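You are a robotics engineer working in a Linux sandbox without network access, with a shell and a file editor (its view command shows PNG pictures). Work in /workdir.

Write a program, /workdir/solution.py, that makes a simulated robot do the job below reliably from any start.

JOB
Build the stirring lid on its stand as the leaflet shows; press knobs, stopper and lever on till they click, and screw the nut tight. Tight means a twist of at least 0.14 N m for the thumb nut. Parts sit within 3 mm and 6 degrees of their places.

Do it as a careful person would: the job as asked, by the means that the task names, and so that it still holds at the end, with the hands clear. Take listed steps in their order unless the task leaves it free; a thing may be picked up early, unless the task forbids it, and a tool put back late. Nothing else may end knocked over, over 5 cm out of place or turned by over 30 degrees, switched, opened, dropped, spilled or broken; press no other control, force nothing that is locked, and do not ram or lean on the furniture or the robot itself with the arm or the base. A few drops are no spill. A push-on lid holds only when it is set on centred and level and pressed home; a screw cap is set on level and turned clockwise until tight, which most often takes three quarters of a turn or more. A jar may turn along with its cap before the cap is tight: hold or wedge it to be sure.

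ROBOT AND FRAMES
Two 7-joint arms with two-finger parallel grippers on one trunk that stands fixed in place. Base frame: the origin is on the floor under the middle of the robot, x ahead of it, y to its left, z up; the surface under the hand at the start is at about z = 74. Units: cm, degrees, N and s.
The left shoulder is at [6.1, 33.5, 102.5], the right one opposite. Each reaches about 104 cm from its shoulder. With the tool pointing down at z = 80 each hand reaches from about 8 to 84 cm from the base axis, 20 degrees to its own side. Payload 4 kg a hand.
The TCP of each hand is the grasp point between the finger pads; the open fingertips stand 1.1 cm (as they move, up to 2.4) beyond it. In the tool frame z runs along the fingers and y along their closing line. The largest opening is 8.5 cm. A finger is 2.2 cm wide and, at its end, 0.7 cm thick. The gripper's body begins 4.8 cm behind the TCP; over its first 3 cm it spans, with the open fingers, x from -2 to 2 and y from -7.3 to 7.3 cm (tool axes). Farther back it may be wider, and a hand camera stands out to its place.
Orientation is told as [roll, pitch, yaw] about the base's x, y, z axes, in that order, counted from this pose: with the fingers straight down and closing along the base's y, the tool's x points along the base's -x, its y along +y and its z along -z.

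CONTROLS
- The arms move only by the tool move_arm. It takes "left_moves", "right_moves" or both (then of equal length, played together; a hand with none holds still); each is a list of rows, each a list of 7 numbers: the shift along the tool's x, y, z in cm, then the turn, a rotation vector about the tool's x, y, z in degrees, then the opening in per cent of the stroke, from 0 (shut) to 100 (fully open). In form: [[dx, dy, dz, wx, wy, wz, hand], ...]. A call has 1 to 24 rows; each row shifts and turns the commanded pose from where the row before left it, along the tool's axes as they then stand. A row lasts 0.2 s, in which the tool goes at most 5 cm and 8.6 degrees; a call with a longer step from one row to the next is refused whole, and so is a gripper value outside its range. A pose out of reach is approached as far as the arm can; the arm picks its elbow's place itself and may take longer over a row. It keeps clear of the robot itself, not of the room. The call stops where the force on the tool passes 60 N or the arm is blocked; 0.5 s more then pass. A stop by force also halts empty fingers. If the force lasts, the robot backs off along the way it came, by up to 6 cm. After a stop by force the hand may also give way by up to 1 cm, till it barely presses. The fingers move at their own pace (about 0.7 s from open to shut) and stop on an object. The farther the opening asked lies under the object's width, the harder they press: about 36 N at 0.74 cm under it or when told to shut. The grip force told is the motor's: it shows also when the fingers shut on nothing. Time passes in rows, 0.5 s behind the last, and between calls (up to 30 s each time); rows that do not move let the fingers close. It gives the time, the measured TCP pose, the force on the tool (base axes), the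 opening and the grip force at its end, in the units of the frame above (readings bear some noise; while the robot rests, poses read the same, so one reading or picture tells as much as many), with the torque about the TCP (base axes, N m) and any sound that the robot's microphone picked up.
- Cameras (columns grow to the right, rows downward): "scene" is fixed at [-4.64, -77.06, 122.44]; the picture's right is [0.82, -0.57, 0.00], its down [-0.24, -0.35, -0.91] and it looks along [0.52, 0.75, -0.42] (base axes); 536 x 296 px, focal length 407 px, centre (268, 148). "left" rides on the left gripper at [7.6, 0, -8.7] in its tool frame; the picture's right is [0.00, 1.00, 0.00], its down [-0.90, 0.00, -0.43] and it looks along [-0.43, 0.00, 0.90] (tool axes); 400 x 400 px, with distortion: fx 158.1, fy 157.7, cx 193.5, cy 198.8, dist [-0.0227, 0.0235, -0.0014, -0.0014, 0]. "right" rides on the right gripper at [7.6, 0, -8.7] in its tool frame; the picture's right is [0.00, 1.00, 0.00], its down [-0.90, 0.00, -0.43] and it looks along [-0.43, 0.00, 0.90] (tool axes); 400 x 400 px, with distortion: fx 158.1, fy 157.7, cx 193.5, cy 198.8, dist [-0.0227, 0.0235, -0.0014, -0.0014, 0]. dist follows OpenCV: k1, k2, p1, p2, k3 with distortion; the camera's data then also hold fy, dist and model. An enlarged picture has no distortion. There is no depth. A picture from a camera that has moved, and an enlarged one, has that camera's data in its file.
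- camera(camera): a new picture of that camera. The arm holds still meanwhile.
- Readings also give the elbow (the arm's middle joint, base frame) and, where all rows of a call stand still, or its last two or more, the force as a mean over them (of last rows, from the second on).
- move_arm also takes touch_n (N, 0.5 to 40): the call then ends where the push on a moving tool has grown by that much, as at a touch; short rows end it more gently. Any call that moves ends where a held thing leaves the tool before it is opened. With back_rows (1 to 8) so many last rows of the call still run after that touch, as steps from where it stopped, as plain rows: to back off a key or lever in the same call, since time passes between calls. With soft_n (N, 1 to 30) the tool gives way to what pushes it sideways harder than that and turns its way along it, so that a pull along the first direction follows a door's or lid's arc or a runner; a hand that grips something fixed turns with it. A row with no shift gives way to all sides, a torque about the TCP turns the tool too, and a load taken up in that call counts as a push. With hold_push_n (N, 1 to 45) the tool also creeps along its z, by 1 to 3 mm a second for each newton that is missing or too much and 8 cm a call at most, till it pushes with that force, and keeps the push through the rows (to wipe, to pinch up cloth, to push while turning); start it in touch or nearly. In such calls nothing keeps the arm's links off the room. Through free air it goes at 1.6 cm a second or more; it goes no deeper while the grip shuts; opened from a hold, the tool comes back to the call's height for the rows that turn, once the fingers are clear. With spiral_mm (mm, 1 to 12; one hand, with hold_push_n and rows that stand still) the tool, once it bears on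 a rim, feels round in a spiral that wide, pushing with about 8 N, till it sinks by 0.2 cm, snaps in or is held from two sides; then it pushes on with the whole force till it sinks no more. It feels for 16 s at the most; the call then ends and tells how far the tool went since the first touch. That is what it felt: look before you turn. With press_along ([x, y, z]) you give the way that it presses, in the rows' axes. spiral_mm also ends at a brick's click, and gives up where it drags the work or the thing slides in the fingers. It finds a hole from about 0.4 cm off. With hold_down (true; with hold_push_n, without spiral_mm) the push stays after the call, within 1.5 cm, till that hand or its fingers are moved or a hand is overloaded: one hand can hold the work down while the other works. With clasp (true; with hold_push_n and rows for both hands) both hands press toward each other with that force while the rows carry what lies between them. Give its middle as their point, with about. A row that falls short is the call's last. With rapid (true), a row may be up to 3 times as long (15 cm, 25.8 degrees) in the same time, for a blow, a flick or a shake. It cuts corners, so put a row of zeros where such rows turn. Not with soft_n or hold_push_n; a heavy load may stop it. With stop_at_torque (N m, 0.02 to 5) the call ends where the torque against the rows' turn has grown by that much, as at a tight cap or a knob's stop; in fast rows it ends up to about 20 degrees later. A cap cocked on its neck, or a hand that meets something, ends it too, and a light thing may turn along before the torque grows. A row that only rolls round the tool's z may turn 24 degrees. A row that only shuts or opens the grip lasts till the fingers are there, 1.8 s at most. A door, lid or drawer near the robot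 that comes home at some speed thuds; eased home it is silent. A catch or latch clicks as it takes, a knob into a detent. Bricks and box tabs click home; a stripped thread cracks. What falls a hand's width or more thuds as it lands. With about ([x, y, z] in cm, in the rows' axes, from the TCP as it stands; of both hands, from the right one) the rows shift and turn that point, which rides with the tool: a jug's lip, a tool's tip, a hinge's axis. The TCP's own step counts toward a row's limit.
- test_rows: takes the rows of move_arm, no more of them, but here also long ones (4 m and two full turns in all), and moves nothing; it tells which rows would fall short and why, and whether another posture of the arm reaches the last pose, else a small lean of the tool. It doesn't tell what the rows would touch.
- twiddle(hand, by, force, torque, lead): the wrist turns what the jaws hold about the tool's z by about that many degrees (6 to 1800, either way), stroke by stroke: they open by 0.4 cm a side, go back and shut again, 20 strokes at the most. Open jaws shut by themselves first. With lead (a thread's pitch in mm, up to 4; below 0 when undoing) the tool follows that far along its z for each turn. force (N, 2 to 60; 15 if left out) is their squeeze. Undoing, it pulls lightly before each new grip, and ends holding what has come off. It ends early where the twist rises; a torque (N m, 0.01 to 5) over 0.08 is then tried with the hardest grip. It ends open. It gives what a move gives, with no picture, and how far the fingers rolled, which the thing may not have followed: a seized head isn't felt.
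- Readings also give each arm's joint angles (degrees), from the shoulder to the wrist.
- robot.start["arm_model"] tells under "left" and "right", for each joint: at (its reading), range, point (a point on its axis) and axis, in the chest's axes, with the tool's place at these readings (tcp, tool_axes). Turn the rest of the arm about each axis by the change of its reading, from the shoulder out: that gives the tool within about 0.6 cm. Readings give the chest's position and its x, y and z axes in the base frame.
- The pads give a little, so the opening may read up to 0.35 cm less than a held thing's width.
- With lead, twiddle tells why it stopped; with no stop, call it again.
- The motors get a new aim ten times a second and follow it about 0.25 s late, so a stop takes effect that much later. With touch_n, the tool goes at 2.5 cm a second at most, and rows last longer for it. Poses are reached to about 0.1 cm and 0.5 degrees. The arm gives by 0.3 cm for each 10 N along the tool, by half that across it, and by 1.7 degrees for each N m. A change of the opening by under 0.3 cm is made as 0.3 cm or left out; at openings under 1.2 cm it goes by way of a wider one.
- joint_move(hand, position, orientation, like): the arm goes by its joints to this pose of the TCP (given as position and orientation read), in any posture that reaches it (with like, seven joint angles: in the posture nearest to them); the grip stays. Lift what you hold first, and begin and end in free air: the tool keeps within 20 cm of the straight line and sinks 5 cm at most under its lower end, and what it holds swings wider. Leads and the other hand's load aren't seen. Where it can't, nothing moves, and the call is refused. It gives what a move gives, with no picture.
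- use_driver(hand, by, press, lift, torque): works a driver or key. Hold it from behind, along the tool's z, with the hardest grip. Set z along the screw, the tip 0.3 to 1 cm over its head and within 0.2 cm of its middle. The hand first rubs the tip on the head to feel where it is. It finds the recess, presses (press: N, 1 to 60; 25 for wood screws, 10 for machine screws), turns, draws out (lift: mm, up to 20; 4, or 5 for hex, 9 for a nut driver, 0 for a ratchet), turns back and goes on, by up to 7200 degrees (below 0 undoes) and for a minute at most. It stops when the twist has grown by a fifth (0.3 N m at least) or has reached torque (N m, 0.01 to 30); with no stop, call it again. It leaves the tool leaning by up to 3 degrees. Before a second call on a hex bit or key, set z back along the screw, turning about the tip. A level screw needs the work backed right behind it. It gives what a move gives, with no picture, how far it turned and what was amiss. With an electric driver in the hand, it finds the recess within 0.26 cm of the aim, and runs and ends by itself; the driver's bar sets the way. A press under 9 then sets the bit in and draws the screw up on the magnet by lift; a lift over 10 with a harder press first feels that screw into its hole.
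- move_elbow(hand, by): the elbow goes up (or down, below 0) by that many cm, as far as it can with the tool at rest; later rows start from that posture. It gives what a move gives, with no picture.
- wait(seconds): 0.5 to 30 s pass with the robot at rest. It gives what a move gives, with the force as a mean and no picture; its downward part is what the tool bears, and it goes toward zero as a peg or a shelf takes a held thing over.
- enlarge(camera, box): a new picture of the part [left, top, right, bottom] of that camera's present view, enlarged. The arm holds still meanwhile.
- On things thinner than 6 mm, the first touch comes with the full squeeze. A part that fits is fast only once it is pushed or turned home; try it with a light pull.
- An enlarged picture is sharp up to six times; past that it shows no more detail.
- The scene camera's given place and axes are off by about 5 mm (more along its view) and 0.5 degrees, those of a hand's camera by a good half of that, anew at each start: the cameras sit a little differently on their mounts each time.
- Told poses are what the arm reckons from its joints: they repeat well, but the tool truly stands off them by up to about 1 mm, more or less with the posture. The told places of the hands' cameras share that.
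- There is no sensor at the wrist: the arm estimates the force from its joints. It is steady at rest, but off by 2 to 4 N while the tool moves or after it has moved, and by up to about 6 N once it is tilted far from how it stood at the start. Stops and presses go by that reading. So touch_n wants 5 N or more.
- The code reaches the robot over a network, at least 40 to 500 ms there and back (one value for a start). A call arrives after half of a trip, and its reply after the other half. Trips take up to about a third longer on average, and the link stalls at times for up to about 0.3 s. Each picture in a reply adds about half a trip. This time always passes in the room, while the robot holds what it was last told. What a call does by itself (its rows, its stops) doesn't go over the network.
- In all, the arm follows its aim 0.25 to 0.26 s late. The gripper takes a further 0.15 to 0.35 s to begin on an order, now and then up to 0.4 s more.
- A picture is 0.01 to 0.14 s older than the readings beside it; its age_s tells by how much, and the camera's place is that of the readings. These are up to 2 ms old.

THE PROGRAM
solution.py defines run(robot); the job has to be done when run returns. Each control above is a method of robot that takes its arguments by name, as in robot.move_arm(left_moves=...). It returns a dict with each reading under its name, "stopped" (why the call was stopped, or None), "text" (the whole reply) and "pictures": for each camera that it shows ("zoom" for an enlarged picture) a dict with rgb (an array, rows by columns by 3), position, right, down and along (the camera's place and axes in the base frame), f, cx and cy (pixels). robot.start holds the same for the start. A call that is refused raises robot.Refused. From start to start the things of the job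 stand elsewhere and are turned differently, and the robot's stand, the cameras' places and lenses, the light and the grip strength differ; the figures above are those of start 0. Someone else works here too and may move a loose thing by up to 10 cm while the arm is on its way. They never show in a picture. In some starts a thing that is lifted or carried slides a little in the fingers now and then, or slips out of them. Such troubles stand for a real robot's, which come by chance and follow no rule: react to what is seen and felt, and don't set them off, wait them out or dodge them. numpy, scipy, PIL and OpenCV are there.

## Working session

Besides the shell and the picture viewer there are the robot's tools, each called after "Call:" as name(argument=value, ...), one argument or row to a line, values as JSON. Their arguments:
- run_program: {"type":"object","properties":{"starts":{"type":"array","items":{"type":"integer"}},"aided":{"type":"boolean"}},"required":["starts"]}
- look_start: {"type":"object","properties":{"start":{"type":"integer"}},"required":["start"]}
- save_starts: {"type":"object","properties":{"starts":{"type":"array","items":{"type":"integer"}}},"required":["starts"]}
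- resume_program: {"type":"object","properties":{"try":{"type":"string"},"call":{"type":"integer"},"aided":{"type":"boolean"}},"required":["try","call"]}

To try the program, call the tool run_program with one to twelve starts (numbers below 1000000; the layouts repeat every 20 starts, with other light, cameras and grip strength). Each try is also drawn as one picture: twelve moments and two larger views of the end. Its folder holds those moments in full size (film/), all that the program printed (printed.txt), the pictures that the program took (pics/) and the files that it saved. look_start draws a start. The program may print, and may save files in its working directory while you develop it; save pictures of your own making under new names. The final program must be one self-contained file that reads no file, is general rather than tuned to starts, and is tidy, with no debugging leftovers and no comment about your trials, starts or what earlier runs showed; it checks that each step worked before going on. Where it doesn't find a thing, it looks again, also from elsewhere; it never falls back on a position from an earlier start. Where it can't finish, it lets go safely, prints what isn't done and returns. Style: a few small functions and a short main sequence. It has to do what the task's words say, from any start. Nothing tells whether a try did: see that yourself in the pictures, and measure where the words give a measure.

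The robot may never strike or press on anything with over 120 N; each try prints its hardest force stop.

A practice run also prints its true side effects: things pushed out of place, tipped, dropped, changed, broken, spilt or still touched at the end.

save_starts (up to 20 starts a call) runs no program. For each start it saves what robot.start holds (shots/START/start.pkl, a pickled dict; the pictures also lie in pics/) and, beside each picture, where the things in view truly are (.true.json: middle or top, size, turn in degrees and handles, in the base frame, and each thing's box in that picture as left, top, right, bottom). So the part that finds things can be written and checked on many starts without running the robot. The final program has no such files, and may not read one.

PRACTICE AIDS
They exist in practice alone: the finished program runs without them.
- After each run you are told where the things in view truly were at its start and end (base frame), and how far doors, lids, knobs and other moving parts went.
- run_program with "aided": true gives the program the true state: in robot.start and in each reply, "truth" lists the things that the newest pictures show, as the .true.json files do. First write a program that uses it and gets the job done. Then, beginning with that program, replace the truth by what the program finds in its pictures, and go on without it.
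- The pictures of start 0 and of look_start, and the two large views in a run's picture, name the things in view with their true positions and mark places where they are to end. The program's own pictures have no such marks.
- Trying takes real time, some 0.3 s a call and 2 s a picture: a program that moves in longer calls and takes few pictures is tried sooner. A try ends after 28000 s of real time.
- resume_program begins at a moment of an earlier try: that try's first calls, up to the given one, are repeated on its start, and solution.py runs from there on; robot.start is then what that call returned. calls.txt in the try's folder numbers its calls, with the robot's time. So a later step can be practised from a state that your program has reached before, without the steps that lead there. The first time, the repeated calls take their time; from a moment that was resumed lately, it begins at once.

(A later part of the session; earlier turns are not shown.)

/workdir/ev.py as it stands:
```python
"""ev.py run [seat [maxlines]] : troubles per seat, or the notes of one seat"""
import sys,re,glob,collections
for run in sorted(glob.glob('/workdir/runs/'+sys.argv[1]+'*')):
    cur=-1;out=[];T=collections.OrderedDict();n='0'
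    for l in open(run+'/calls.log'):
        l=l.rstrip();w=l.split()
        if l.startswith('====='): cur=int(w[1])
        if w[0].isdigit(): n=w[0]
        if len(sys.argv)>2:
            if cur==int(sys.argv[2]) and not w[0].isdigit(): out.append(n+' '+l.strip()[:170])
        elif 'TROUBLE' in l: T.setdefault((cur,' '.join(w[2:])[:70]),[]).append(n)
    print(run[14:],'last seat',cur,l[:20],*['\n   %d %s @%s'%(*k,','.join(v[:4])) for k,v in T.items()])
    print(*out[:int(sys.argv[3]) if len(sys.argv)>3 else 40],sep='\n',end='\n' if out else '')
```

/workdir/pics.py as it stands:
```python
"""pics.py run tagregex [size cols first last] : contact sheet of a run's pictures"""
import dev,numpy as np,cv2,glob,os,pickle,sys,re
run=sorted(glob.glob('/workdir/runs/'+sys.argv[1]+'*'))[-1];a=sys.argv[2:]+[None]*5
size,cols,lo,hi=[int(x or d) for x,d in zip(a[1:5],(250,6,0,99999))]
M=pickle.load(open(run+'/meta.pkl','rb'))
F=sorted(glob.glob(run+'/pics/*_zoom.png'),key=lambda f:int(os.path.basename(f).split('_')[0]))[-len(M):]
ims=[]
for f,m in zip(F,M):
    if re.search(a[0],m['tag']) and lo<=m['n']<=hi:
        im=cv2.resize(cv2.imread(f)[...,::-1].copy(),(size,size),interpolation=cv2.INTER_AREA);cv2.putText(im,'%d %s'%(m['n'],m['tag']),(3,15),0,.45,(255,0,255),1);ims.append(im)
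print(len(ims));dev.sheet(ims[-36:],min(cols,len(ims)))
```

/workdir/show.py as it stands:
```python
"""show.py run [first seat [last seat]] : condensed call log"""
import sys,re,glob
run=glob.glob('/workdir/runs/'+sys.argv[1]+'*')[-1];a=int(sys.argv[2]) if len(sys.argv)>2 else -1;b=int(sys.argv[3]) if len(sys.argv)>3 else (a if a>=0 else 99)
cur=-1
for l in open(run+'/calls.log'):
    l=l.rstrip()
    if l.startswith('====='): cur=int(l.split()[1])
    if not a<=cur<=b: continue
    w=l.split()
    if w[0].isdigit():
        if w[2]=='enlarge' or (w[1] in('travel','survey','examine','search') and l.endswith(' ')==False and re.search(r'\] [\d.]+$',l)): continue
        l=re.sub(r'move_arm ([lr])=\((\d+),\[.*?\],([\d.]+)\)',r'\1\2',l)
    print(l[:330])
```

Call:
run_program(
  starts=[7,10,12,13,14,15,16,17,18,19],
  aided=true,
)

```text
start 7: the program ran to its end; ended at 1797 s after 990 calls; force stops 0; side effects: none; picture: runs/021_start7/film.png
truly, at the start (base frame, cm): stirring paddle middle [49.4, 23.7, 81.9], turned -96.0 degrees; pouring lid middle [35.2, 26.2, 76.6], turned 100.0 degrees; spout shutter middle [45.8, -18.8, 76.4], turned -169.0 degrees; short spring middle [44.0, -23.9, 75.8], turned -177.0 degrees; link frame middle [50.5, 34.5, 76.3], turned -96.0 degrees; shaft seal middle [39.4, -11.5, 75.6], turned -4.0 degrees; long spring middle [40.0, -21.7, 76.1], turned 99.0 degrees; thrust washer middle [47.4, -12.7, 76.1], turned -90.0 degrees; drive bar middle [52.4, -15.0, 75.7], turned -90.0 degrees; clamp knob middle [53.3, -32.7, 74.7], turned -55.0 degrees; clamp knob middle [47.1, -23.8, 75.9], turned 8.0 degrees; clamp knob middle [37.1, -26.1, 75.9], turned -28.0 degrees; clamp knob middle [42.8, -12.6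, 75.9], turned -7.0 degrees; vent stopper middle [47.4, -28.3, 76.3], turned -90.0 degrees; thumb lever middle [52.4, -26.0, 76.7], turned -90.0 degrees; thumb nut middle [30.7, -26.5, 75.2], turned -89.0 degrees
truly, at the end (base frame, cm): stirring paddle middle [47.9, 4.0, 81.8], turned -89.0 degrees; pouring lid middle [48.0, 1.4, 82.9], turned -90.0 degrees; spout shutter middle [47.9, 8.1, 84.5], turned 90.0 degrees; short spring middle [47.9, -5.1, 84.0], turned 157.0 degrees; link frame middle [47.9, 3.8, 85.4], turned -90.0 degrees; shaft seal middle [48.0, 4.0, 84.0], turned -49.0 degrees; long spring middle [48.0, 4.0, 85.3], turned 172.0 degrees; thrust washer middle [48.0, 4.0, 86.4], turned -70.0 degrees; drive bar middle [48.0, 4.0, 87.1], turned -90.0 degrees; clamp knob middle [44.2, 1.0, 83.8], turned -116.0 degrees; clamp knob middle [51.8, 1.0, 83.8], turned -168.0 degrees; clamp knob middle [51.7, 7.0, 83.8], turned -79.0 degrees; clamp knob middle [44.1, 7.0, 83.8], turned 73.0 degrees; vent stopper middle [51.5, 4.0, 83.9], turned -40.0 degrees; thumb lever middle [47.9, -3.1, 84.3], turned -91.0 degrees; thumb nut middle [47.9, 4.0, 88.5], turned 118.0 degrees

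start 10: the program ran to its end; ended at 2023 s after 1132 calls; force stops 0; side effects: none; picture: runs/021_start10/film.png
truly, at the start (base frame, cm): stirring paddle middle [50.7, 26.5, 81.9], turned -85.0 degrees; pouring lid middle [36.0, 34.6, 76.6], turned 69.0 degrees; spout shutter middle [47.4, -12.9, 76.4], turned -90.0 degrees; short spring middle [45.7, -20.5, 75.8], turned -60.0 degrees; link frame middle [49.8, 37.3, 76.3], turned -85.0 degrees; shaft seal middle [37.4, -6.0, 75.6], turned -145.0 degrees; long spring middle [42.3, -15.3, 76.1], turned -14.0 degrees; thrust washer middle [47.4, -7.7, 76.1], turned -90.0 degrees; drive bar middle [52.4, -10.0, 75.7], turned -90.0 degrees; clamp knob middle [29.1, -12.8, 74.7], turned 106.0 degrees; clamp knob middle [42.0, -19.5, 75.9], turned 23.0 degrees; clamp knob middle [36.4, -18.1, 76.2], turned -90.0 degrees; clamp knob middle [31.0, -15.2, 74.7], turned 164.0 degrees; vent stopper middle [33.2, -21.5, 75.8], turned -136.0 degrees; thumb lever middle [52.4, -21.0, 76.7], turned -90.0 degrees; thumb nut middle [43.3, -24.8, 76.0], turned 32.0 degrees
truly, at the end (base frame, cm): stirring paddle middle [47.9, 8.9, 81.8], turned -89.0 degrees; pouring lid middle [47.9, 6.2, 82.9], turned -90.0 degrees; spout shutter middle [47.9, 13.0, 84.5], turned -90.0 degrees; short spring middle [48.0, -0.3, 84.0], turned -38.0 degrees; link frame middle [47.9, 8.7, 85.4], turned -90.0 degrees; shaft seal middle [47.9, 8.8, 84.0], turned -154.0 degrees; long spring middle [47.9, 8.8, 85.3], turned 54.0 degrees; thrust washer middle [47.9, 8.8, 86.4], turned -55.0 degrees; drive bar middle [47.9, 8.8, 87.1], turned -90.0 degrees; clamp knob middle [51.7, 11.9, 83.8], turned 62.0 degrees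; clamp knob middle [44.1, 5.9, 83.8], turned 116.0 degrees; clamp knob middle [51.7, 5.9, 83.8], turned -10.0 degrees; clamp knob middle [44.1, 11.9, 83.8], turned 129.0 degrees; vent stopper middle [51.5, 8.9, 83.9], turned 66.0 degrees; thumb lever middle [47.9, 1.8, 84.3], turned -90.0 degrees; thumb nut middle [47.9, 8.8, 88.5], turned 33.0 degrees
Trying again, as the lid is not seen on its seat.

start 12: the program ran to its end; ended at 2371 s after 1189 calls; force stops 0; side effects: none; picture: runs/021_start12/film.png
truly, at the start (base frame, cm): stirring paddle middle [46.0, 28.4, 81.9], turned -88.0 degrees; pouring lid middle [31.5, 32.9, 76.6], turned -62.0 degrees; spout shutter middle [42.4, -12.9, 76.4], turned -90.0 degrees; short spring middle [42.6, -18.5, 75.8], turned -134.0 degrees; link frame middle [45.5, 39.2, 76.3], turned -88.0 degrees; shaft seal middle [32.0, -3.8, 74.9], turned -166.0 degrees; long spring middle [36.9, -12.9, 76.1], turned -90.0 degrees; thrust washer middle [42.4, -7.7, 76.1], turned -90.0 degrees; drive bar middle [47.4, -10.0, 75.7], turned -90.0 degrees; clamp knob middle [31.4, -7.7, 76.2], turned -90.0 degrees; clamp knob middle [31.4, -12.9, 76.2], turned -90.0 degrees; clamp knob middle [33.9, -15.8, 75.9], turned -55.0 degrees; clamp knob middle [43.6, -25.0, 75.9], turned 122.0 degrees; vent stopper middle [29.0, -17.9, 75.8], turned -78.0 degrees; thumb lever middle [47.4, -21.0, 76.7], turned -90.0 degrees; thumb nut middle [30.5, -25.5, 76.0], turned 31.0 degrees
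truly, at the end (base frame, cm): stirring paddle middle [42.9, 9.0, 81.7], turned -89.0 degrees; pouring lid middle [42.9, 6.3, 82.9], turned -90.0 degrees; spout shutter middle [43.0, 13.1, 84.5], turned -90.0 degrees; short spring middle [42.9, -0.2, 84.0], turned -125.0 degrees; link frame middle [43.0, 8.8, 85.4], turned 89.0 degrees; shaft seal middle [42.9, 8.9, 84.0], turned 35.0 degrees; long spring middle [42.9, 8.9, 85.3], turned -98.0 degrees; thrust washer middle [42.9, 8.9, 86.4], turned -113.0 degrees; drive bar middle [42.9, 8.9, 87.1], turned -92.0 degrees; clamp knob middle [46.7, 5.9, 83.8], turned -23.0 degrees; clamp knob middle [46.7, 11.9, 83.8], turned -140.0 degrees; clamp knob middle [39.1, 12.0, 83.8], turned -98.0 degrees; clamp knob middle [39.1, 6.0, 83.8], turned 34.0 degrees; vent stopper middle [46.5, 8.9, 83.9], turned 25.0 degrees; thumb lever middle [42.9, 1.9, 84.3], turned -90.0 degrees; thumb nut middle [42.9, 9.0, 88.5], turned 39.0 degrees
Trying again, as the hand does not get to a pose.
Trying again, as the hand does not get to a pose.
Trying again, as the seal slipped out of the fingers.

start 13: the program ran to its end; ended at 1905 s after 967 calls; force stops 0; side effects: none; picture: runs/021_start13/film.png
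truly, at the start (base frame, cm): stirring paddle middle [52.8, 34.6, 81.9], turned -96.0 degrees; pouring lid middle [39.6, 36.1, 76.6], turned -176.0 degrees; spout shutter middle [52.4, -7.9, 76.4], turned -90.0 degrees; short spring middle [42.9, -14.2, 75.8], turned -121.0 degrees; link frame middle [53.9, 45.3, 76.3], turned -96.0 degrees; shaft seal middle [37.1, -7.1, 75.0], turned -91.0 degrees; long spring middle [54.2, -12.3, 76.1], turned 89.0 degrees; thrust washer middle [52.4, -2.7, 76.1], turned -90.0 degrees; drive bar middle [57.4, -5.0, 75.7], turned -90.0 degrees; clamp knob middle [36.7, 1.2, 75.0], turned 137.0 degrees; clamp knob middle [43.4, -10.0, 75.9], turned -60.0 degrees; clamp knob middle [50.1, -13.4, 75.9], turned 20.0 degrees; clamp knob middle [47.3, -0.1, 75.9], turned -29.0 degrees; vent stopper middle [50.3, -22.6, 74.6], turned -114.0 degrees; thumb lever middle [57.4, -16.0, 76.7], turned -90.0 degrees; thumb nut middle [36.8, -20.9, 75.4], turned -107.0 degrees
truly, at the end (base frame, cm): stirring paddle middle [52.9, 14.0, 81.7], turned -90.0 degrees; pouring lid middle [52.9, 11.3, 82.9], turned -89.0 degrees; spout shutter middle [52.8, 18.1, 84.5], turned -90.0 degrees; short spring middle [53.0, 4.8, 84.0], turned -91.0 degrees; link frame middle [52.9, 13.8, 85.4], turned 91.0 degrees; shaft seal middle [52.9, 14.0, 84.0], turned -44.0 degrees; long spring middle [52.8, 14.0, 85.3], turned 112.0 degrees; thrust washer middle [52.8, 14.0, 86.4], turned -68.0 degrees; drive bar middle [52.8, 14.0, 87.1], turned -89.0 degrees; clamp knob middle [56.7, 11.0, 83.8], turned -95.0 degrees; clamp knob middle [49.1, 10.9, 83.8], turned -92.0 degrees; clamp knob middle [56.6, 17.0, 83.8], turned 156.0 degrees; clamp knob middle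 [49.0, 16.9, 83.8], turned -155.0 degrees; vent stopper middle [56.5, 14.0, 83.9], turned -99.0 degrees; thumb lever middle [53.0, 6.9, 84.3], turned -89.0 degrees; thumb nut middle [52.9, 14.0, 88.5], turned -36.0 degrees

start 14: the program ran to its end; ended at 3498 s after 2386 calls; force stops 0; side effects: none; picture: runs/021_start14/film.png
truly, at the start (base frame, cm): stirring paddle middle [45.4, 30.7, 81.9], turned -86.0 degrees; pouring lid middle [29.7, 33.0, 76.6], turned -177.0 degrees; spout shutter middle [42.4, -12.9, 76.4], turned -90.0 degrees; short spring middle [32.7, -20.5, 75.8], turned -163.0 degrees; link frame middle [44.8, 41.5, 76.3], turned -86.0 degrees; shaft seal middle [29.8, -27.0, 74.9], turned 176.0 degrees; long spring middle [36.9, -12.9, 76.1], turned -90.0 degrees; thrust washer middle [42.4, -7.7, 76.1], turned -90.0 degrees; drive bar middle [47.4, -10.0, 75.7], turned -90.0 degrees; clamp knob middle [39.4, -30.7, 74.7], turned -21.0 degrees; clamp knob middle [41.3, -18.2, 75.9], turned 125.0 degrees; clamp knob middle [33.4, -17.7, 75.9], turned 156.0 degrees; clamp knob middle [27.0, -19.7, 75.0], turned -67.0 degrees; vent stopper middle [26.9, -14.4, 74.6], turned -87.0 degrees; thumb lever middle [47.2, -18.9, 76.1], turned 174.0 degrees; thumb nut middle [35.4, -24.2, 76.0], turned 126.0 degrees
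truly, at the end (base frame, cm): stirring paddle middle [42.9, 9.1, 81.8], turned -91.0 degrees; pouring lid middle [43.0, 6.5, 82.9], turned -90.0 degrees; spout shutter middle [43.1, 13.3, 84.5], turned -90.0 degrees; short spring middle [43.0, -0.1, 84.0], turned 117.0 degrees; link frame middle [44.8, 41.5, 76.3], turned -86.0 degrees; shaft seal middle [29.8, -27.0, 74.9], turned 176.0 degrees; long spring middle [36.9, -12.9, 76.1], turned -90.0 degrees; thrust washer middle [42.4, -7.7, 76.1], turned -90.0 degrees; drive bar middle [47.4, -10.0, 75.7], turned -90.0 degrees; clamp knob middle [46.8, 12.1, 83.8], turned -44.0 degrees; clamp knob middle [46.8, 6.1, 83.8], turned -103.0 degrees; clamp knob middle [39.2, 12.1, 83.8], turned -113.0 degrees; clamp knob middle [39.2, 6.1, 83.8], turned -45.0 degrees; vent stopper middle [46.6, 9.1, 83.9], turned -170.0 degrees; thumb lever middle [29.4, 9.1, 74.9], turned -75.0 degrees; thumb nut middle [35.4, -24.2, 76.0], turned 126.0 degrees
Trying again, as the lid is not where it was.
Trying again, as the hand does not get to a pose.
Trying again, as the hand does not get to a pose.
Trying again, as the hand does not get to a pose.
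Trying again, as the hand does not get to a pose.
Trying again, as the lever does not stay upright.
Trying again, as the lever does not stay upright.
Trying again, as the lever does not stay upright.
Trying again, as the lever does not stay upright.
Trying again, as the lever does not stay upright.
Trying again, as the lever does not stay upright.
trouble the lever does not get to its place

start 15: the program ran to its end; ended at 2428 s after 1084 calls; force stops 0; side effects: none; picture: runs/021_start15/film.png
truly, at the start (base frame, cm): stirring paddle middle [51.5, 28.9, 81.9], turned -81.0 degrees; pouring lid middle [37.2, 30.2, 76.6], turned 70.0 degrees; spout shutter middle [47.4, -17.9, 76.4], turned -90.0 degrees; short spring middle [44.4, -21.2, 75.8], turned -96.0 degrees; link frame middle [49.8, 39.5, 76.3], turned -81.0 degrees; shaft seal middle [32.4, -9.6, 74.9], turned -104.0 degrees; long spring middle [40.1, -26.0, 76.1], turned -150.0 degrees; thrust washer middle [47.4, -12.7, 76.1], turned -90.0 degrees; drive bar middle [52.4, -15.0, 75.7], turned -90.0 degrees; clamp knob middle [39.4, -5.2, 74.7], turned -60.0 degrees; clamp knob middle [41.6, -14.8, 75.9], turned -88.0 degrees; clamp knob middle [40.1, -20.0, 75.9], turned -79.0 degrees; clamp knob middle [35.0, -15.0, 75.9], turned -23.0 degrees; vent stopper middle [47.3, -30.9, 75.8], turned 179.0 degrees; thumb lever middle [52.4, -26.0, 76.7], turned -90.0 degrees; thumb nut middle [44.7, -27.1, 76.0], turned 71.0 degrees
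truly, at the end (base frame, cm): stirring paddle middle [47.9, 4.0, 81.8], turned -89.0 degrees; pouring lid middle [48.0, 1.3, 82.9], turned -90.0 degrees; spout shutter middle [47.9, 8.1, 84.5], turned -90.0 degrees; short spring middle [48.0, -5.2, 84.0], turned -136.0 degrees; link frame middle [47.9, 3.7, 85.4], turned -90.0 degrees; shaft seal middle [47.9, 4.0, 84.0], turned 65.0 degrees; long spring middle [47.9, 4.0, 85.3], turned -163.0 degrees; thrust washer middle [48.0, 4.0, 86.4], turned -65.0 degrees; drive bar middle [48.0, 4.0, 87.1], turned -89.0 degrees; clamp knob middle [44.2, 7.0, 83.8], turned -109.0 degrees; clamp knob middle [51.8, 7.0, 83.8], turned 142.0 degrees; clamp knob middle [44.2, 1.0, 83.8], turned 177.0 degrees; clamp knob middle [51.8, 1.0, 83.8], turned -144.0 degrees; vent stopper middle [51.6, 4.0, 83.9], turned 142.0 degrees; thumb lever middle [48.0, -3.1, 84.3], turned -89.0 degrees; thumb nut middle [47.9, 4.0, 88.5], turned 90.0 degrees

start 16: the program ran to its end; ended at 3323 s after 2263 calls; force stops 0; side effects: none; picture: runs/021_start16/film.png
truly, at the start (base frame, cm): stirring paddle middle [46.2, 27.0, 81.9], turned -95.0 degrees; pouring lid middle [32.7, 35.9, 76.6], turned -64.0 degrees; spout shutter middle [42.4, -12.9, 76.4], turned -90.0 degrees; short spring middle [32.4, -21.2, 75.8], turned -142.0 degrees; link frame middle [47.1, 37.8, 76.3], turned -95.0 degrees; shaft seal middle [37.3, -5.0, 75.6], turned -5.0 degrees; long spring middle [39.0, -13.5, 76.1], turned -91.0 degrees; thrust washer middle [42.4, -7.7, 76.1], turned -90.0 degrees; drive bar middle [47.4, -10.0, 75.7], turned -90.0 degrees; clamp knob middle [24.2, -12.4, 74.7], turned -152.0 degrees; clamp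 knob middle [39.9, -18.6, 75.9], turned 11.0 degrees; clamp knob middle [34.0, -18.2, 75.9], turned 69.0 degrees; clamp knob middle [35.4, -28.4, 74.7], turned -115.0 degrees; vent stopper middle [38.4, -28.3, 74.6], turned -19.0 degrees; thumb lever middle [48.2, -18.0, 76.1], turned -33.0 degrees; thumb nut middle [28.0, -21.4, 76.0], turned -76.0 degrees
truly, at the end (base frame, cm): stirring paddle middle [42.9, 9.1, 81.8], turned -90.0 degrees; pouring lid middle [43.0, 6.5, 82.9], turned -90.0 degrees; spout shutter middle [42.9, 13.2, 84.6], turned -90.0 degrees; short spring middle [43.1, -0.1, 84.0], turned -159.0 degrees; link frame middle [47.2, 37.8, 76.3], turned -95.0 degrees; shaft seal middle [37.3, -5.0, 75.6], turned -5.0 degrees; long spring middle [39.0, -13.5, 76.1], turned -91.0 degrees; thrust washer middle [42.4, -7.7, 76.1], turned -90.0 degrees; drive bar middle [47.4, -10.0, 75.7], turned -90.0 degrees; clamp knob middle [39.2, 6.1, 83.8], turned -55.0 degrees; clamp knob middle [39.1, 12.1, 83.8], turned -169.0 degrees; clamp knob middle [46.8, 6.2, 83.8], turned 102.0 degrees; clamp knob middle [46.7, 12.2, 83.8], turned -159.0 degrees; vent stopper middle [46.5, 9.2, 83.9], turned -115.0 degrees; thumb lever middle [29.4, 8.9, 74.9], turned -77.0 degrees; thumb nut middle [28.0, -21.4, 76.0], turned -76.0 degrees
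Trying again, as the lid does not go down on its seat.
Trying again, as the hand does not get to a pose.
Trying again, as the lever does not stay upright.
Trying again, as the lever does not stay upright.
Trying again, as the lever does not stay upright.
Trying again, as the lever does not stay upright.
Trying again, as the lever does not stay upright.
Trying again, as the lever does not stay upright.
trouble the lever does not get to its place

start 17: the program ran to its end; ended at 2123 s after 1227 calls; force stops 0; side effects: none; picture: runs/021_start17/film.png
truly, at the start (base frame, cm): stirring paddle middle [46.4, 25.7, 81.9], turned -90.0 degrees; pouring lid middle [35.9, 29.7, 76.6], turned 81.0 degrees; spout shutter middle [42.4, -12.9, 76.4], turned -90.0 degrees; short spring middle [41.6, -22.0, 75.8], turned -163.0 degrees; link frame middle [46.5, 36.5, 76.3], turned -90.0 degrees; shaft seal middle [36.9, -7.7, 75.6], turned -90.0 degrees; long spring middle [40.4, -17.9, 76.1], turned -175.0 degrees; thrust washer middle [42.4, -7.7, 76.1], turned -90.0 degrees; drive bar middle [47.4, -10.0, 75.7], turned -90.0 degrees; clamp knob middle [26.3, -8.9, 75.0], turned -149.0 degrees; clamp knob middle [34.0, -14.2, 75.9], turned 177.0 degrees; clamp knob middle [44.2, -16.8, 75.9], turned -77.0 degrees; clamp knob middle [31.2, -30.4, 74.7], turned 178.0 degrees; vent stopper middle [32.7, -7.8, 75.8], turned -80.0 degrees; thumb lever middle [47.4, -21.0, 76.7], turned -90.0 degrees; thumb nut middle [23.9, -11.1, 74.8], turned -130.0 degrees
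truly, at the end (base frame, cm): stirring paddle middle [42.9, 9.1, 81.7], turned -89.0 degrees; pouring lid middle [42.9, 6.4, 82.9], turned -90.0 degrees; spout shutter middle [42.9, 13.2, 84.5], turned -90.0 degrees; short spring middle [42.8, -0.2, 84.0], turned -147.0 degrees; link frame middle [42.9, 8.8, 85.4], turned -90.0 degrees; shaft seal middle [42.9, 9.1, 84.0], turned -90.0 degrees; long spring middle [42.8, 9.1, 85.3], turned -172.0 degrees; thrust washer middle [42.9, 9.1, 86.4], turned -37.0 degrees; drive bar middle [42.9, 9.1, 87.1], turned -91.0 degrees; clamp knob middle [46.7, 6.1, 83.8], turned -56.0 degrees; clamp knob middle [46.7, 12.1, 83.8], turned 45.0 degrees; clamp knob middle [39.1, 12.1, 83.8], turned 164.0 degrees; clamp knob middle [39.1, 6.1, 83.8], turned 39.0 degrees; vent stopper middle [46.5, 9.1, 83.9], turned 75.0 degrees; thumb lever middle [42.9, 2.0, 84.3], turned -89.0 degrees; thumb nut middle [42.9, 9.1, 88.5], turned 128.0 degrees
Trying again, as the hand does not get to a pose.
Trying again, as the hand does not get to a pose.
Trying again, as the hand does not get to a pose.

start 18: the program ran to its end; ended at 2990 s after 1413 calls; force stops 0; side effects: none; picture: runs/021_start18/film.png
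truly, at the start (base frame, cm): stirring paddle middle [54.6, 30.3, 81.9], turned -82.0 degrees; pouring lid middle [41.9, 33.8, 76.6], turned -82.0 degrees; spout shutter middle [53.4, -13.5, 76.4], turned 174.0 degrees; short spring middle [53.9, -18.9, 75.8], turned 155.0 degrees; link frame middle [53.0, 40.9, 76.3], turned -82.0 degrees; shaft seal middle [53.0, -25.9, 75.6], turned 7.0 degrees; long spring middle [42.9, -8.4, 76.1], turned 89.0 degrees; thrust washer middle [52.4, -7.7, 76.1], turned -90.0 degrees; drive bar middle [57.4, -10.0, 75.7], turned -90.0 degrees; clamp knob middle [41.8, -2.2, 75.0], turned 90.0 degrees; clamp knob middle [41.4, -12.9, 76.2], turned -90.0 degrees; clamp knob middle [49.1, -21.4, 75.9], turned 172.0 degrees; clamp knob middle [36.5, -20.3, 75.0], turned -143.0 degrees; vent stopper middle [60.9, -10.3, 74.6], turned -17.0 degrees; thumb lever middle [57.4, -21.0, 76.7], turned -90.0 degrees; thumb nut middle [33.5, -25.5, 74.8], turned 75.0 degrees
truly, at the end (base frame, cm): stirring paddle middle [52.9, 9.0, 81.8], turned -90.0 degrees; pouring lid middle [52.9, 6.3, 82.9], turned -92.0 degrees; spout shutter middle [53.4, -13.5, 76.4], turned 174.0 degrees; short spring middle [53.9, -18.9, 75.8], turned 155.0 degrees; link frame middle [53.0, 40.9, 76.3], turned -82.0 degrees; shaft seal middle [53.0, -25.9, 75.6], turned 7.0 degrees; long spring middle [39.4, 4.9, 74.9], turned 153.0 degrees; thrust washer middle [52.4, -7.7, 76.1], turned -90.0 degrees; drive bar middle [57.4, -10.0, 75.7], turned -90.0 degrees; clamp knob middle [49.3, 12.1, 83.8], turned 171.0 degrees; clamp knob middle [56.7, 5.9, 83.8], turned -153.0 degrees; clamp knob middle [49.1, 6.1, 83.8], turned 125.0 degrees; clamp knob middle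 [56.9, 11.9, 83.8], turned 62.0 degrees; vent stopper middle [60.9, -10.3, 74.6], turned -17.0 degrees; thumb lever middle [57.4, -21.0, 76.7], turned -90.0 degrees; thumb nut middle [33.5, -25.5, 74.8], turned 75.0 degrees
Trying again, as the stopper does not stay upright.
Trying again, as the stopper does not stay upright.
Trying again, as the stopper does not stay upright.
Trying again, as the stopper does not stay upright.
Trying again, as the stopper does not stay upright.
Trying again, as the stopper does not stay upright.
trouble the stopper does not get to its place

start 19: the program ran to its end; ended at 1945 s after 1039 calls; force stops 0; side effects: none; picture: runs/021_start19/film.png
truly, at the start (base frame, cm): stirring paddle middle [52.3, 15.9, 81.9], turned -88.0 degrees; pouring lid middle [37.4, 25.0, 76.6], turned -35.0 degrees; spout shutter middle [42.5, -19.7, 76.4], turned -117.0 degrees; short spring middle [45.3, -25.8, 75.8], turned 57.0 degrees; link frame middle [51.9, 26.7, 76.3], turned -88.0 degrees; shaft seal middle [33.2, -25.5, 75.6], turned 19.0 degrees; long spring middle [39.6, -23.8, 76.1], turned -7.0 degrees; thrust washer middle [47.4, -17.7, 76.1], turned -90.0 degrees; drive bar middle [52.4, -20.0, 75.7], turned -90.0 degrees; clamp knob middle [36.0, -14.6, 75.9], turned 39.0 degrees; clamp knob middle [47.8, -21.0, 75.9], turned 89.0 degrees; clamp knob middle [49.1, -25.9, 75.9], turned -138.0 degrees; clamp knob middle [36.4, -35.2, 75.9], turned -19.0 degrees; vent stopper middle [34.0, -19.5, 75.8], turned 126.0 degrees; thumb lever middle [52.4, -31.0, 76.7], turned -90.0 degrees; thumb nut middle [33.1, -31.4, 76.0], turned -180.0 degrees
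truly, at the end (base frame, cm): stirring paddle middle [47.9, -1.0, 81.7], turned -90.0 degrees; pouring lid middle [47.9, -3.6, 82.9], turned -90.0 degrees; spout shutter middle [48.0, 3.1, 84.5], turned 90.0 degrees; short spring middle [47.9, -10.2, 84.0], turned 44.0 degrees; link frame middle [47.9, -1.2, 85.4], turned -91.0 degrees; shaft seal middle [47.9, -1.0, 84.0], turned 78.0 degrees; long spring middle [47.9, -1.0, 85.3], turned -26.0 degrees; thrust washer middle [47.9, -1.0, 86.4], turned -71.0 degrees; drive bar middle [47.9, -1.0, 87.1], turned -93.0 degrees; clamp knob middle [44.1, 2.0, 83.8], turned 146.0 degrees; clamp knob middle [51.7, 2.0, 83.8], turned 137.0 degrees; clamp knob middle [51.7, -4.0, 83.8], turned 109.0 degrees; clamp knob middle [44.1, -4.0, 83.8], turned 143.0 degrees; vent stopper middle [51.5, -1.0, 83.9], turned 117.0 degrees; thumb lever middle [47.9, -8.1, 84.3], turned -90.0 degrees; thumb nut middle [47.9, -1.0, 88.5], turned 173.0 degrees
Trying again, as the lid slipped out of the fingers.
```

```bash
cd /workdir && python3 ev.py 021; python3 ev.py 021_start14 9 32 | cut -c1-150; python3 pics.py 021_start14 '.' 250 6 $(grep -B1 '===== 9' runs/021_start14/calls.log | head -1 | awk '{print $4, $4+75}')
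```

```text
021_start10 last seat 15 cpu 218 
   1 the lid is not seen on its seat @173
021_start12 last seat 15 cpu 231 
   4 the hand does not get to a pose @318 
   5 the hand does not get to a pose @448 
   10 the seal slipped out of the fingers @783
021_start13 last seat 15 cpu 185
021_start14 last seat 9 cpu 369 
   1 the lid is not where it was @152 
   2 the hand does not get to a pose @312,375 
   5 the hand does not get to a pose @656,714 
   9 the lever does not stay upright @1214,1449,1683,1917
021_start15 last seat 15 cpu 197
021_start16 last seat 9 cpu 345 
   1 the lid does not go down on its seat @197 
   4 the hand does not get to a pose @506 
   9 the lever does not stay upright @1078,1316,1554,1791
021_start17 last seat 15 cpu 290 
   4 the hand does not get to a pose @332 
   15 the hand does not get to a pose @1021,1077
021_start18 last seat 6 cpu 1240 
   6 the stopper does not stay upright @578,750,909,1069
021_start19 last seat 15 cpu 196 
   1 the lid slipped out of the fingers @149
021_start7 last seat 15 cpu 319
021_start14 last seat 9 cpu 369
1020 ===== 9 lever
1031 recognise lever 0.80 [ 47.23 -18.86  76.16] t90.2 y174.0 ERR [0.03 0.04 0.06] true t90 y174
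1031 plan_move r 2.1 w6.6 pick(0.5 tilt 3 yaw -96 o7.8) place(0.1 tilt 0 yaw 15 o7.8) end tilt 90
1035 refit lever 0.90 [ 47.25 -18.89  76.16] t90.2 y173.9 moved [ 0.02 -0.03 -0.  ] ERR [0.05 0.01 0.06] true t90 y174
1037 lower -0.05
1040 fit stay 0.86
1040 refit lever 0.90 [ 47.21 -18.85  79.57] t90.4 y174.0 moved [-0.01  0.03 -0.02] ERR [ 0.01 -0.05  0.07] true t90 y174
1044 fit stay 0.92
1044 refit lever 0.92 [29.46  9.08 77.95] t90.0 y-74.8 moved [0.02 0.01 0.02] ERR [ 0.06 -0.02  0.05] true t89 y-75
1046 lower 0.17
1061 recognise lever 0.81 [29.47  9.3  74.78] t90.0 y-74.7 ERR [ 0.07  0.1  -0.12] true t90 y-75
1061 plan_move r 2.2 w6.6 pick(0.5 tilt 3 yaw 15 o7.8) place(0.1 tilt 0 yaw 15 o7.8) end tilt 90
1071 refit lever 0.90 [29.53  9.24 74.78] t90.0 y-74.8 moved [ 0.06 -0.05  0.  ] ERR [ 0.13  0.04 -0.12] true t90 y-75
1073 lower -0.04
1076 fit stay 0.77
1076 refit lever 0.85 [29.55  9.28 78.31] t90.0 y-74.9 moved [0.02 0.1  0.03] ERR [ 0.15  0.08 -0.09] true t90 y-75
1078 fit stay 0.82
1078 refit lever 0.83 [29.43  9.14 77.88] t89.8 y-74.9 moved [ 0.01 -0.01  0.01] ERR [ 0.13  0.04 -0.12] true t90 y-75
1080 lower 0.05
1095 recognise lever 0.82 [29.28  9.09 74.78] t90.0 y-75.3 ERR [-0.02  0.09 -0.12] true t90 y-75
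1095 plan_move r 2.3 w6.6 pick(0.5 tilt 3 yaw 15 o7.8) place(0.1 tilt 0 yaw 15 o7.8) end tilt 90
1104 refit lever 0.90 [29.36  9.05 74.78] t90.0 y-75.4 moved [ 0.07 -0.04  0.  ] ERR [ 0.06  0.05 -0.12] true t90 y-75
1106 lower 0.10
1109 fit stay 0.75
1109 refit lever 0.81 [29.4   9.13 78.23] t89.9 y-75.4 moved [-0.01  0.08  0.  ] ERR [ 0.1   0.03 -0.17] true t90 y-76
1111 fit stay 0.81
1111 refit lever 0.84 [29.41  9.1  78.04] t90.3 y-75.5 moved [ 0.03 -0.    0.02] ERR [ 0.11  0.1  -0.06] true t90 y-76
1113 lower 0.06
1128 recognise lever 0.82 [29.31  9.11 74.79] t90.0 y-74.8 ERR [ 0.01  0.11 -0.11] true t90 y-75
1128 plan_move r 2.2 w6.6 pick(0.5 tilt 3 yaw 15 o7.8) place(0.1 tilt 0 yaw 15 o7.8) end tilt 90
1137 refit lever 0.89 [29.38  9.06 74.79] t90.0 y-74.9 moved [ 0.06 -0.04  0.  ] ERR [ 0.08  0.06 -0.11] true t90 y-75
1139 lower 0.06
16
```

View /workdir/v/a.png

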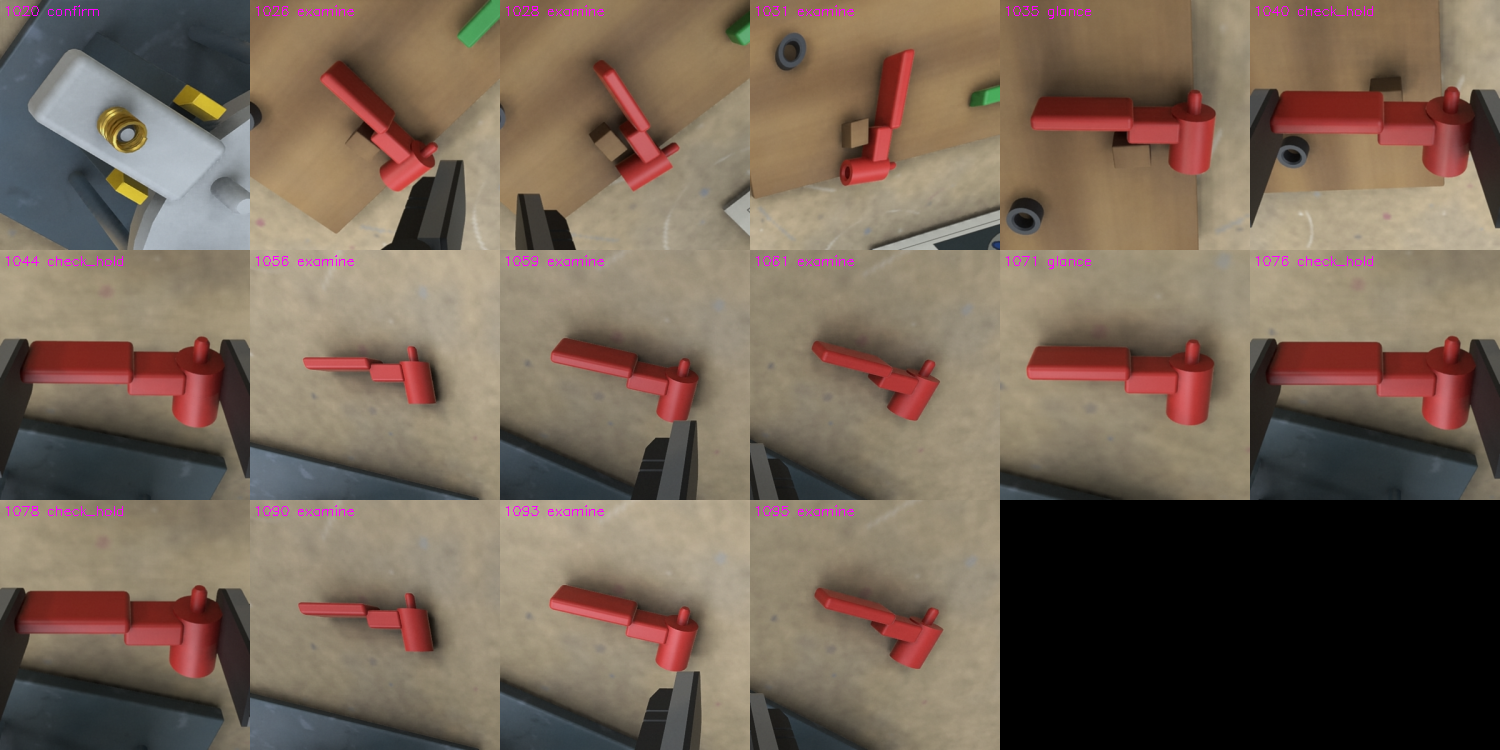

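```bash
cd /workdir && python3 show.py 021_start18 -1 -1 | grep recognise | cut -c1-130 | tail -22;  python3 ev.py 021_start18 6 10 | cut -c1-150; for x in 12:318 12:448 14:312 14:656 16:506 17:332 17:1021; do r=${x%:*}; n=${x#*:}; echo "== $x"; awk -v n=$n '/plan_move/{p=$0} /^[0-9]/{if($1>n-5&&$1<=n)print; if($1==n){print p;exit}}' runs/021_start$r/calls.log | cut -c1-330; done
```

```text
   recognise lid 0.86 [41.92 33.83 76.6 ] t0.0 y-81.4 ERR [ 0.02  0.03 -0.  ] true t0 y-82
   recognise link frame 0.72 [53.   40.99 76.35] t0.0 y98.5 ERR [0.   0.09 0.05] true t0 y-82
   recognise paddle 0.75 [54.6  30.28 81.96] t0.1 y98.5 ERR [-0.   -0.02  0.06] true t0 y-82
   recognise lever 0.81 [ 57.39 -21.05  76.75] t0.0 y-90.2 ERR [-0.01 -0.05  0.05] true t0 y-90
   recognise drive bar 0.86 [ 57.4  -10.05  75.75] t0.0 y89.9 ERR [ 0.   -0.05  0.05] true t0 y-90
   recognise knob 0.71 [ 41.43 -12.94  76.23] t0.0 y-0.6 ERR [ 0.03 -0.04  0.03] true t0 y-90
   recognise knob 0.69 [ 36.56 -20.29  75.03] t0.0 y17.8 ERR [0.06 0.01 0.03] true t0 y-143
   recognise knob 0.77 [41.86 -2.18 75.03] t0.0 y-1.1 ERR [0.06 0.02 0.03] true t0 y90
   recognise knob 0.77 [ 49.11 -21.45  76.04] t90.0 y-11.8 ERR [ 0.01 -0.05  0.14] true t90 y172
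   recognise seal 0.89 [ 53.   -25.93  75.65] t0.0 y10.0 ERR [-0.   -0.03  0.05] true t0 y7
   recognise washer 0.78 [52.41 -7.75 76.15] t0.0 y-3.6 ERR [ 0.01 -0.05  0.05] true t0 y-90
   recognise shutter 0.67 [ 53.4  -13.55  76.5 ] t0.0 y-6.1 ERR [ 0.   -0.05  0.1 ] true t0 y174
   recognise thumb nut 0.90 [ 33.48 -25.61  74.89] t0.0 y3.4 ERR [-0.02 -0.11  0.09] true t180 y75
   recognise stopper 0.56 [42.93 -8.48 76.34] t0.0 y9.1 ERR [-17.97   1.82   1.74] true t90 y-17
   recognise long spring 0.53 [ 60.72 -10.45  75.27] t53.0 y139.3 ERR [17.82 -2.05 -0.83] true t0 y89
   recognise long spring 0.68 [ 60.68 -10.6   75.26] t44.1 y81.8 ERR [17.78 -2.2  -0.84] true t0 y89
   recognise short spring 0.84 [ 53.93 -18.96  75.81] t0.0 y1.1 ERR [ 0.03 -0.06  0.01] true t0 y155
021_start18 last seat 6 cpu 1240
426 ===== 6 stopper
435 recognise stopper 0.72 [42.97 -8.4  76.34] t180.0 y178.5 ERR [-17.93   1.9    1.74] true t90 y-17
435 plan_move r 0.6 w1.3 pick(0.2 tilt 0 yaw 180 o2.5) place(0.0 tilt 0 yaw -120 o2.5) end tilt 0
438 refit stopper 0.58 [42.93 -8.41 76.34] t180.0 y153.9 moved [-0.04 -0.01 -0.  ] ERR [-17.97   1.89   1.74] true t90 y-17
440 lower 0.01
443 fit stay 0.51
443 refit stopper 0.51 [42.91 -8.49 79.83] t179.9 y178.7 moved [-0.01 -0.    0.01] ERR [-17.99   1.81   5.23] true t90 y-17
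444 SLIDE stopper tool [-20.54  24.43  -1.59] world [ 10.88 -30.01   1.54] tilt 0 true t90 y-17 w1.39
446 fit stay 0.45
446 refit stopper 0.44 [39.4   5.02 78.09] t179.7 y-121.6 moved [-0.01 -0.03  0.02] ERR [-21.5   15.32   3.49] true t90 y-17
== 12:318
314 travel move_arm l=(2,[-0.01,-0.06,0.02,-0.23,0.21,0.62],31.8) -> [37.96,45.95,111.95] [0.1,0.2,-20.7] [0.9,-1.0,-1.7] 2.67 
315 travel joint_move hand=left -> [39.27,24.93,98.58] [4.5,13.0,-58.9] [1.0,0.6,-2.4] 2.67 
316 travel joint_move hand=left -> [26.04,11.29,87.33] [5.4,23.3,-102.5] [0.6,1.7,-2.6] 2.67 
317 travel joint_move hand=left REFUSED it found no way there; nothing moved
318 travel move_arm l=(7,[-9.84,-13.67,2.83,-16.2,4.35,43.04],31.8) -> [13.12,12.15,80.85] [1.4,29.2,-141.6] [1.4,0.3,-3.3] 2.67  left hand out of reach, approached as far as the arm can: row 6 (row 6: the arm would meet the robot's body; short by 2.9 cm and 8.0 degrees)
   plan_move r 2.3 w1.5 pick(1.8 tilt 0 yaw 127 o2.1) place(0.3 tilt 0 yaw -15 o2.7) end tilt 90
== 12:448
444 travel move_arm l=(2,[-0.07,-0.03,0.02,-0.23,0.21,0.52],31.8) -> [38.11,45.97,111.96] [0.4,0.4,-20.5] [-0.2,-1.2,-1.4] 2.67 
445 travel joint_move hand=left -> [39.33,24.91,98.71] [5.0,13.2,-58.9] [2.0,1.0,-1.4] 2.67 
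446 travel joint_move hand=left -> [26.18,11.18,87.4] [6.2,23.7,-102.1] [1.2,1.8,-2.6] 2.67 
447 travel joint_move hand=left REFUSED it found no way there; nothing moved
448 travel move_arm l=(7,[-9.83,-13.9,2.75,-15.77,3.65,43.31],31.8) -> [12.99,12.22,80.9] [1.3,29.1,-142.0] [0.8,-0.1,-1.5] 2.67  left hand out of reach, approached as far as the arm can: row 6 (row 6: the arm would meet the robot's body; short by 2.9 cm and 8.0 degrees)
   plan_move r 0.3 w1.5 pick(0.1 tilt 0 yaw -178 o2.7) place(0.2 tilt 0 yaw -180 o2.7) end tilt 0
== 14:312
308 travel joint_move hand=left -> [37.97,46.04,112.08] [-0.2,0.0,60.2] [0.2,2.0,0.7] 3.17 
309 travel move_arm l=(2,[0.02,-0.05,0.03,-0.27,-0.04,0.23],37.1) -> [38.06,45.99,112.05] [0.4,-0.1,59.6] [0.3,1.5,0.7] 3.17 
310 travel joint_move hand=left -> [31.67,22.57,92.49] [25.4,20.9,-31.8] [1.7,2.6,0.2] 3.17 
311 travel joint_move hand=left REFUSED it found no way there; nothing moved
312 travel move_arm l=(15,[-11.49,-19.93,1.52,-33.11,-17.57,102.44],37.1) -> [12.61,14.0,80.93] [2.9,31.5,-138.1] [0.0,1.9,0.4] 3.17  left hand out of reach, approached as far as the arm can: row 13 (row 13: the arm would meet the robot's body; short by 0.7 cm and 3.0 degrees)
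   plan_move l 2.1 w1.9 pick(0.2 tilt 0 yaw -28 o3.1) place(0.8 tilt 30 yaw 75 o3.1) end tilt 90
== 14:656
652 travel move_arm l=(2,[-0.04,0.01,-0.01,-0.17,0.06,0.13],31.8) -> [38.0,45.95,112.0] [0.0,0.0,-20.0] [-0.3,0.9,0.0] 2.64 
653 travel joint_move hand=left -> [39.2,25.07,98.83] [5.1,13.0,-58.4] [-0.1,2.0,0.8] 2.64 
654 travel joint_move hand=left -> [26.04,11.51,87.5] [6.3,23.6,-101.8] [0.3,2.1,0.5] 2.64 
655 travel joint_move hand=left REFUSED it found no way there; nothing moved
656 travel move_arm l=(7,[-9.58,-13.81,2.89,-15.8,3.57,43.21],31.8) -> [12.05,12.79,80.34] [0.8,29.7,-145.4] [-0.5,2.8,1.4] 2.64  left hand out of reach, approached as far as the arm can: row 6 (row 6: the arm would meet the robot's body; short by 1.7 cm and 4.0 degrees)
   plan_move r 0.4 w1.5 pick(0.1 tilt 0 yaw 112 o2.7) place(0.3 tilt 0 yaw 180 o2.7) end tilt 0
== 16:506
502 travel joint_move hand=right -> [37.96,-46.01,112.05] [0.1,0.0,20.1] [-0.1,0.7,-1.8] 1.48 
503 travel move_arm r=(2,[-0.04,-0.0,0.08,0.12,0.02,0.08],0.0) -> [37.97,-45.97,111.96] [0.1,0.1,20.2] [-0.6,-0.1,-1.6] 1.48 
504 travel joint_move hand=right -> [45.97,-19.43,99.57] [-12.3,38.1,74.7] [-1.7,-1.4,-1.4] 1.48 
505 travel joint_move hand=right REFUSED it found no way there; nothing moved
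506 travel move_arm r=(12,[-35.18,7.12,-12.38,45.77,12.99,-50.53],0.0) -> [29.19,7.93,80.77] [-2.6,58.8,143.2] [-0.6,-0.4,0.1] 1.48  right hand out of reach, approached as far as the arm can: row 11 (row 11: the arm would meet the other arm; short by 2.9 cm and 5.0 degrees)
   plan_move r 4.9 w1.5 pick(0.6 tilt 30 yaw -52 o2.7) place(2.8 tilt 60 yaw 150 o2.7) end tilt 0
== 17:332
328 travel joint_move hand=right -> [38.0,-46.0,112.02] [-0.2,0.2,20.0] [1.3,0.0,1.0] 1.47 
329 travel move_arm r=(2,[-0.0,0.0,0.01,-0.07,-0.11,-0.2],0.0) -> [38.01,-45.99,112.01] [-0.2,0.1,20.0] [1.4,-0.2,1.3] 1.47 
330 travel joint_move hand=right -> [45.56,-20.03,100.12] [-11.8,38.8,75.0] [-0.5,-1.5,0.3] 1.47 
331 travel joint_move hand=right REFUSED it found no way there; nothing moved
332 travel move_arm r=(12,[-35.79,6.36,-12.39,46.37,12.75,-50.06],0.0) -> [29.03,7.94,80.8] [-2.5,59.0,143.5] [-0.6,1.3,2.0] 1.47  right hand out of reach, approached as far as the arm can: row 11 (row 11: the arm would meet the other arm; short by 2.8 cm and 5.0 degrees)
   plan_move r 5.5 w1.5 pick(1.7 tilt 30 yaw -103 o2.7) place(2.4 tilt 60 yaw 150 o2.7) end tilt 0
== 17:1021
1017 travel joint_move hand=left -> [37.99,46.05,112.04] [-0.2,0.0,60.3] [1.6,-0.8,-3.1] 2.91 
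1018 travel move_arm l=(2,[0.04,-0.03,0.03,-0.17,-0.05,0.16],33.9) -> [38.02,45.97,112.02] [0.2,-0.1,59.8] [0.5,-0.4,-3.0] 2.91 
1019 travel joint_move hand=left -> [31.03,22.66,92.73] [24.7,22.6,-31.6] [1.8,1.3,-0.8] 2.91 
1020 travel joint_move hand=left REFUSED it found no way there; nothing moved
1021 travel move_arm l=(15,[-12.25,-19.43,1.29,-35.05,-17.77,101.55],33.9) -> [12.77,13.59,81.46] [3.2,31.6,-136.1] [1.1,-0.4,-0.8] 2.91  left hand out of reach, approached as far as the arm can: row 13 (row 13: the arm would meet the robot's body; short by 1.2 cm and 5.0 degrees)
   plan_move l 1.8 w1.7 pick(0.2 tilt 0 yaw -30 o2.9) place(0.8 tilt 30 yaw 75 o2.9) end tilt 90
```

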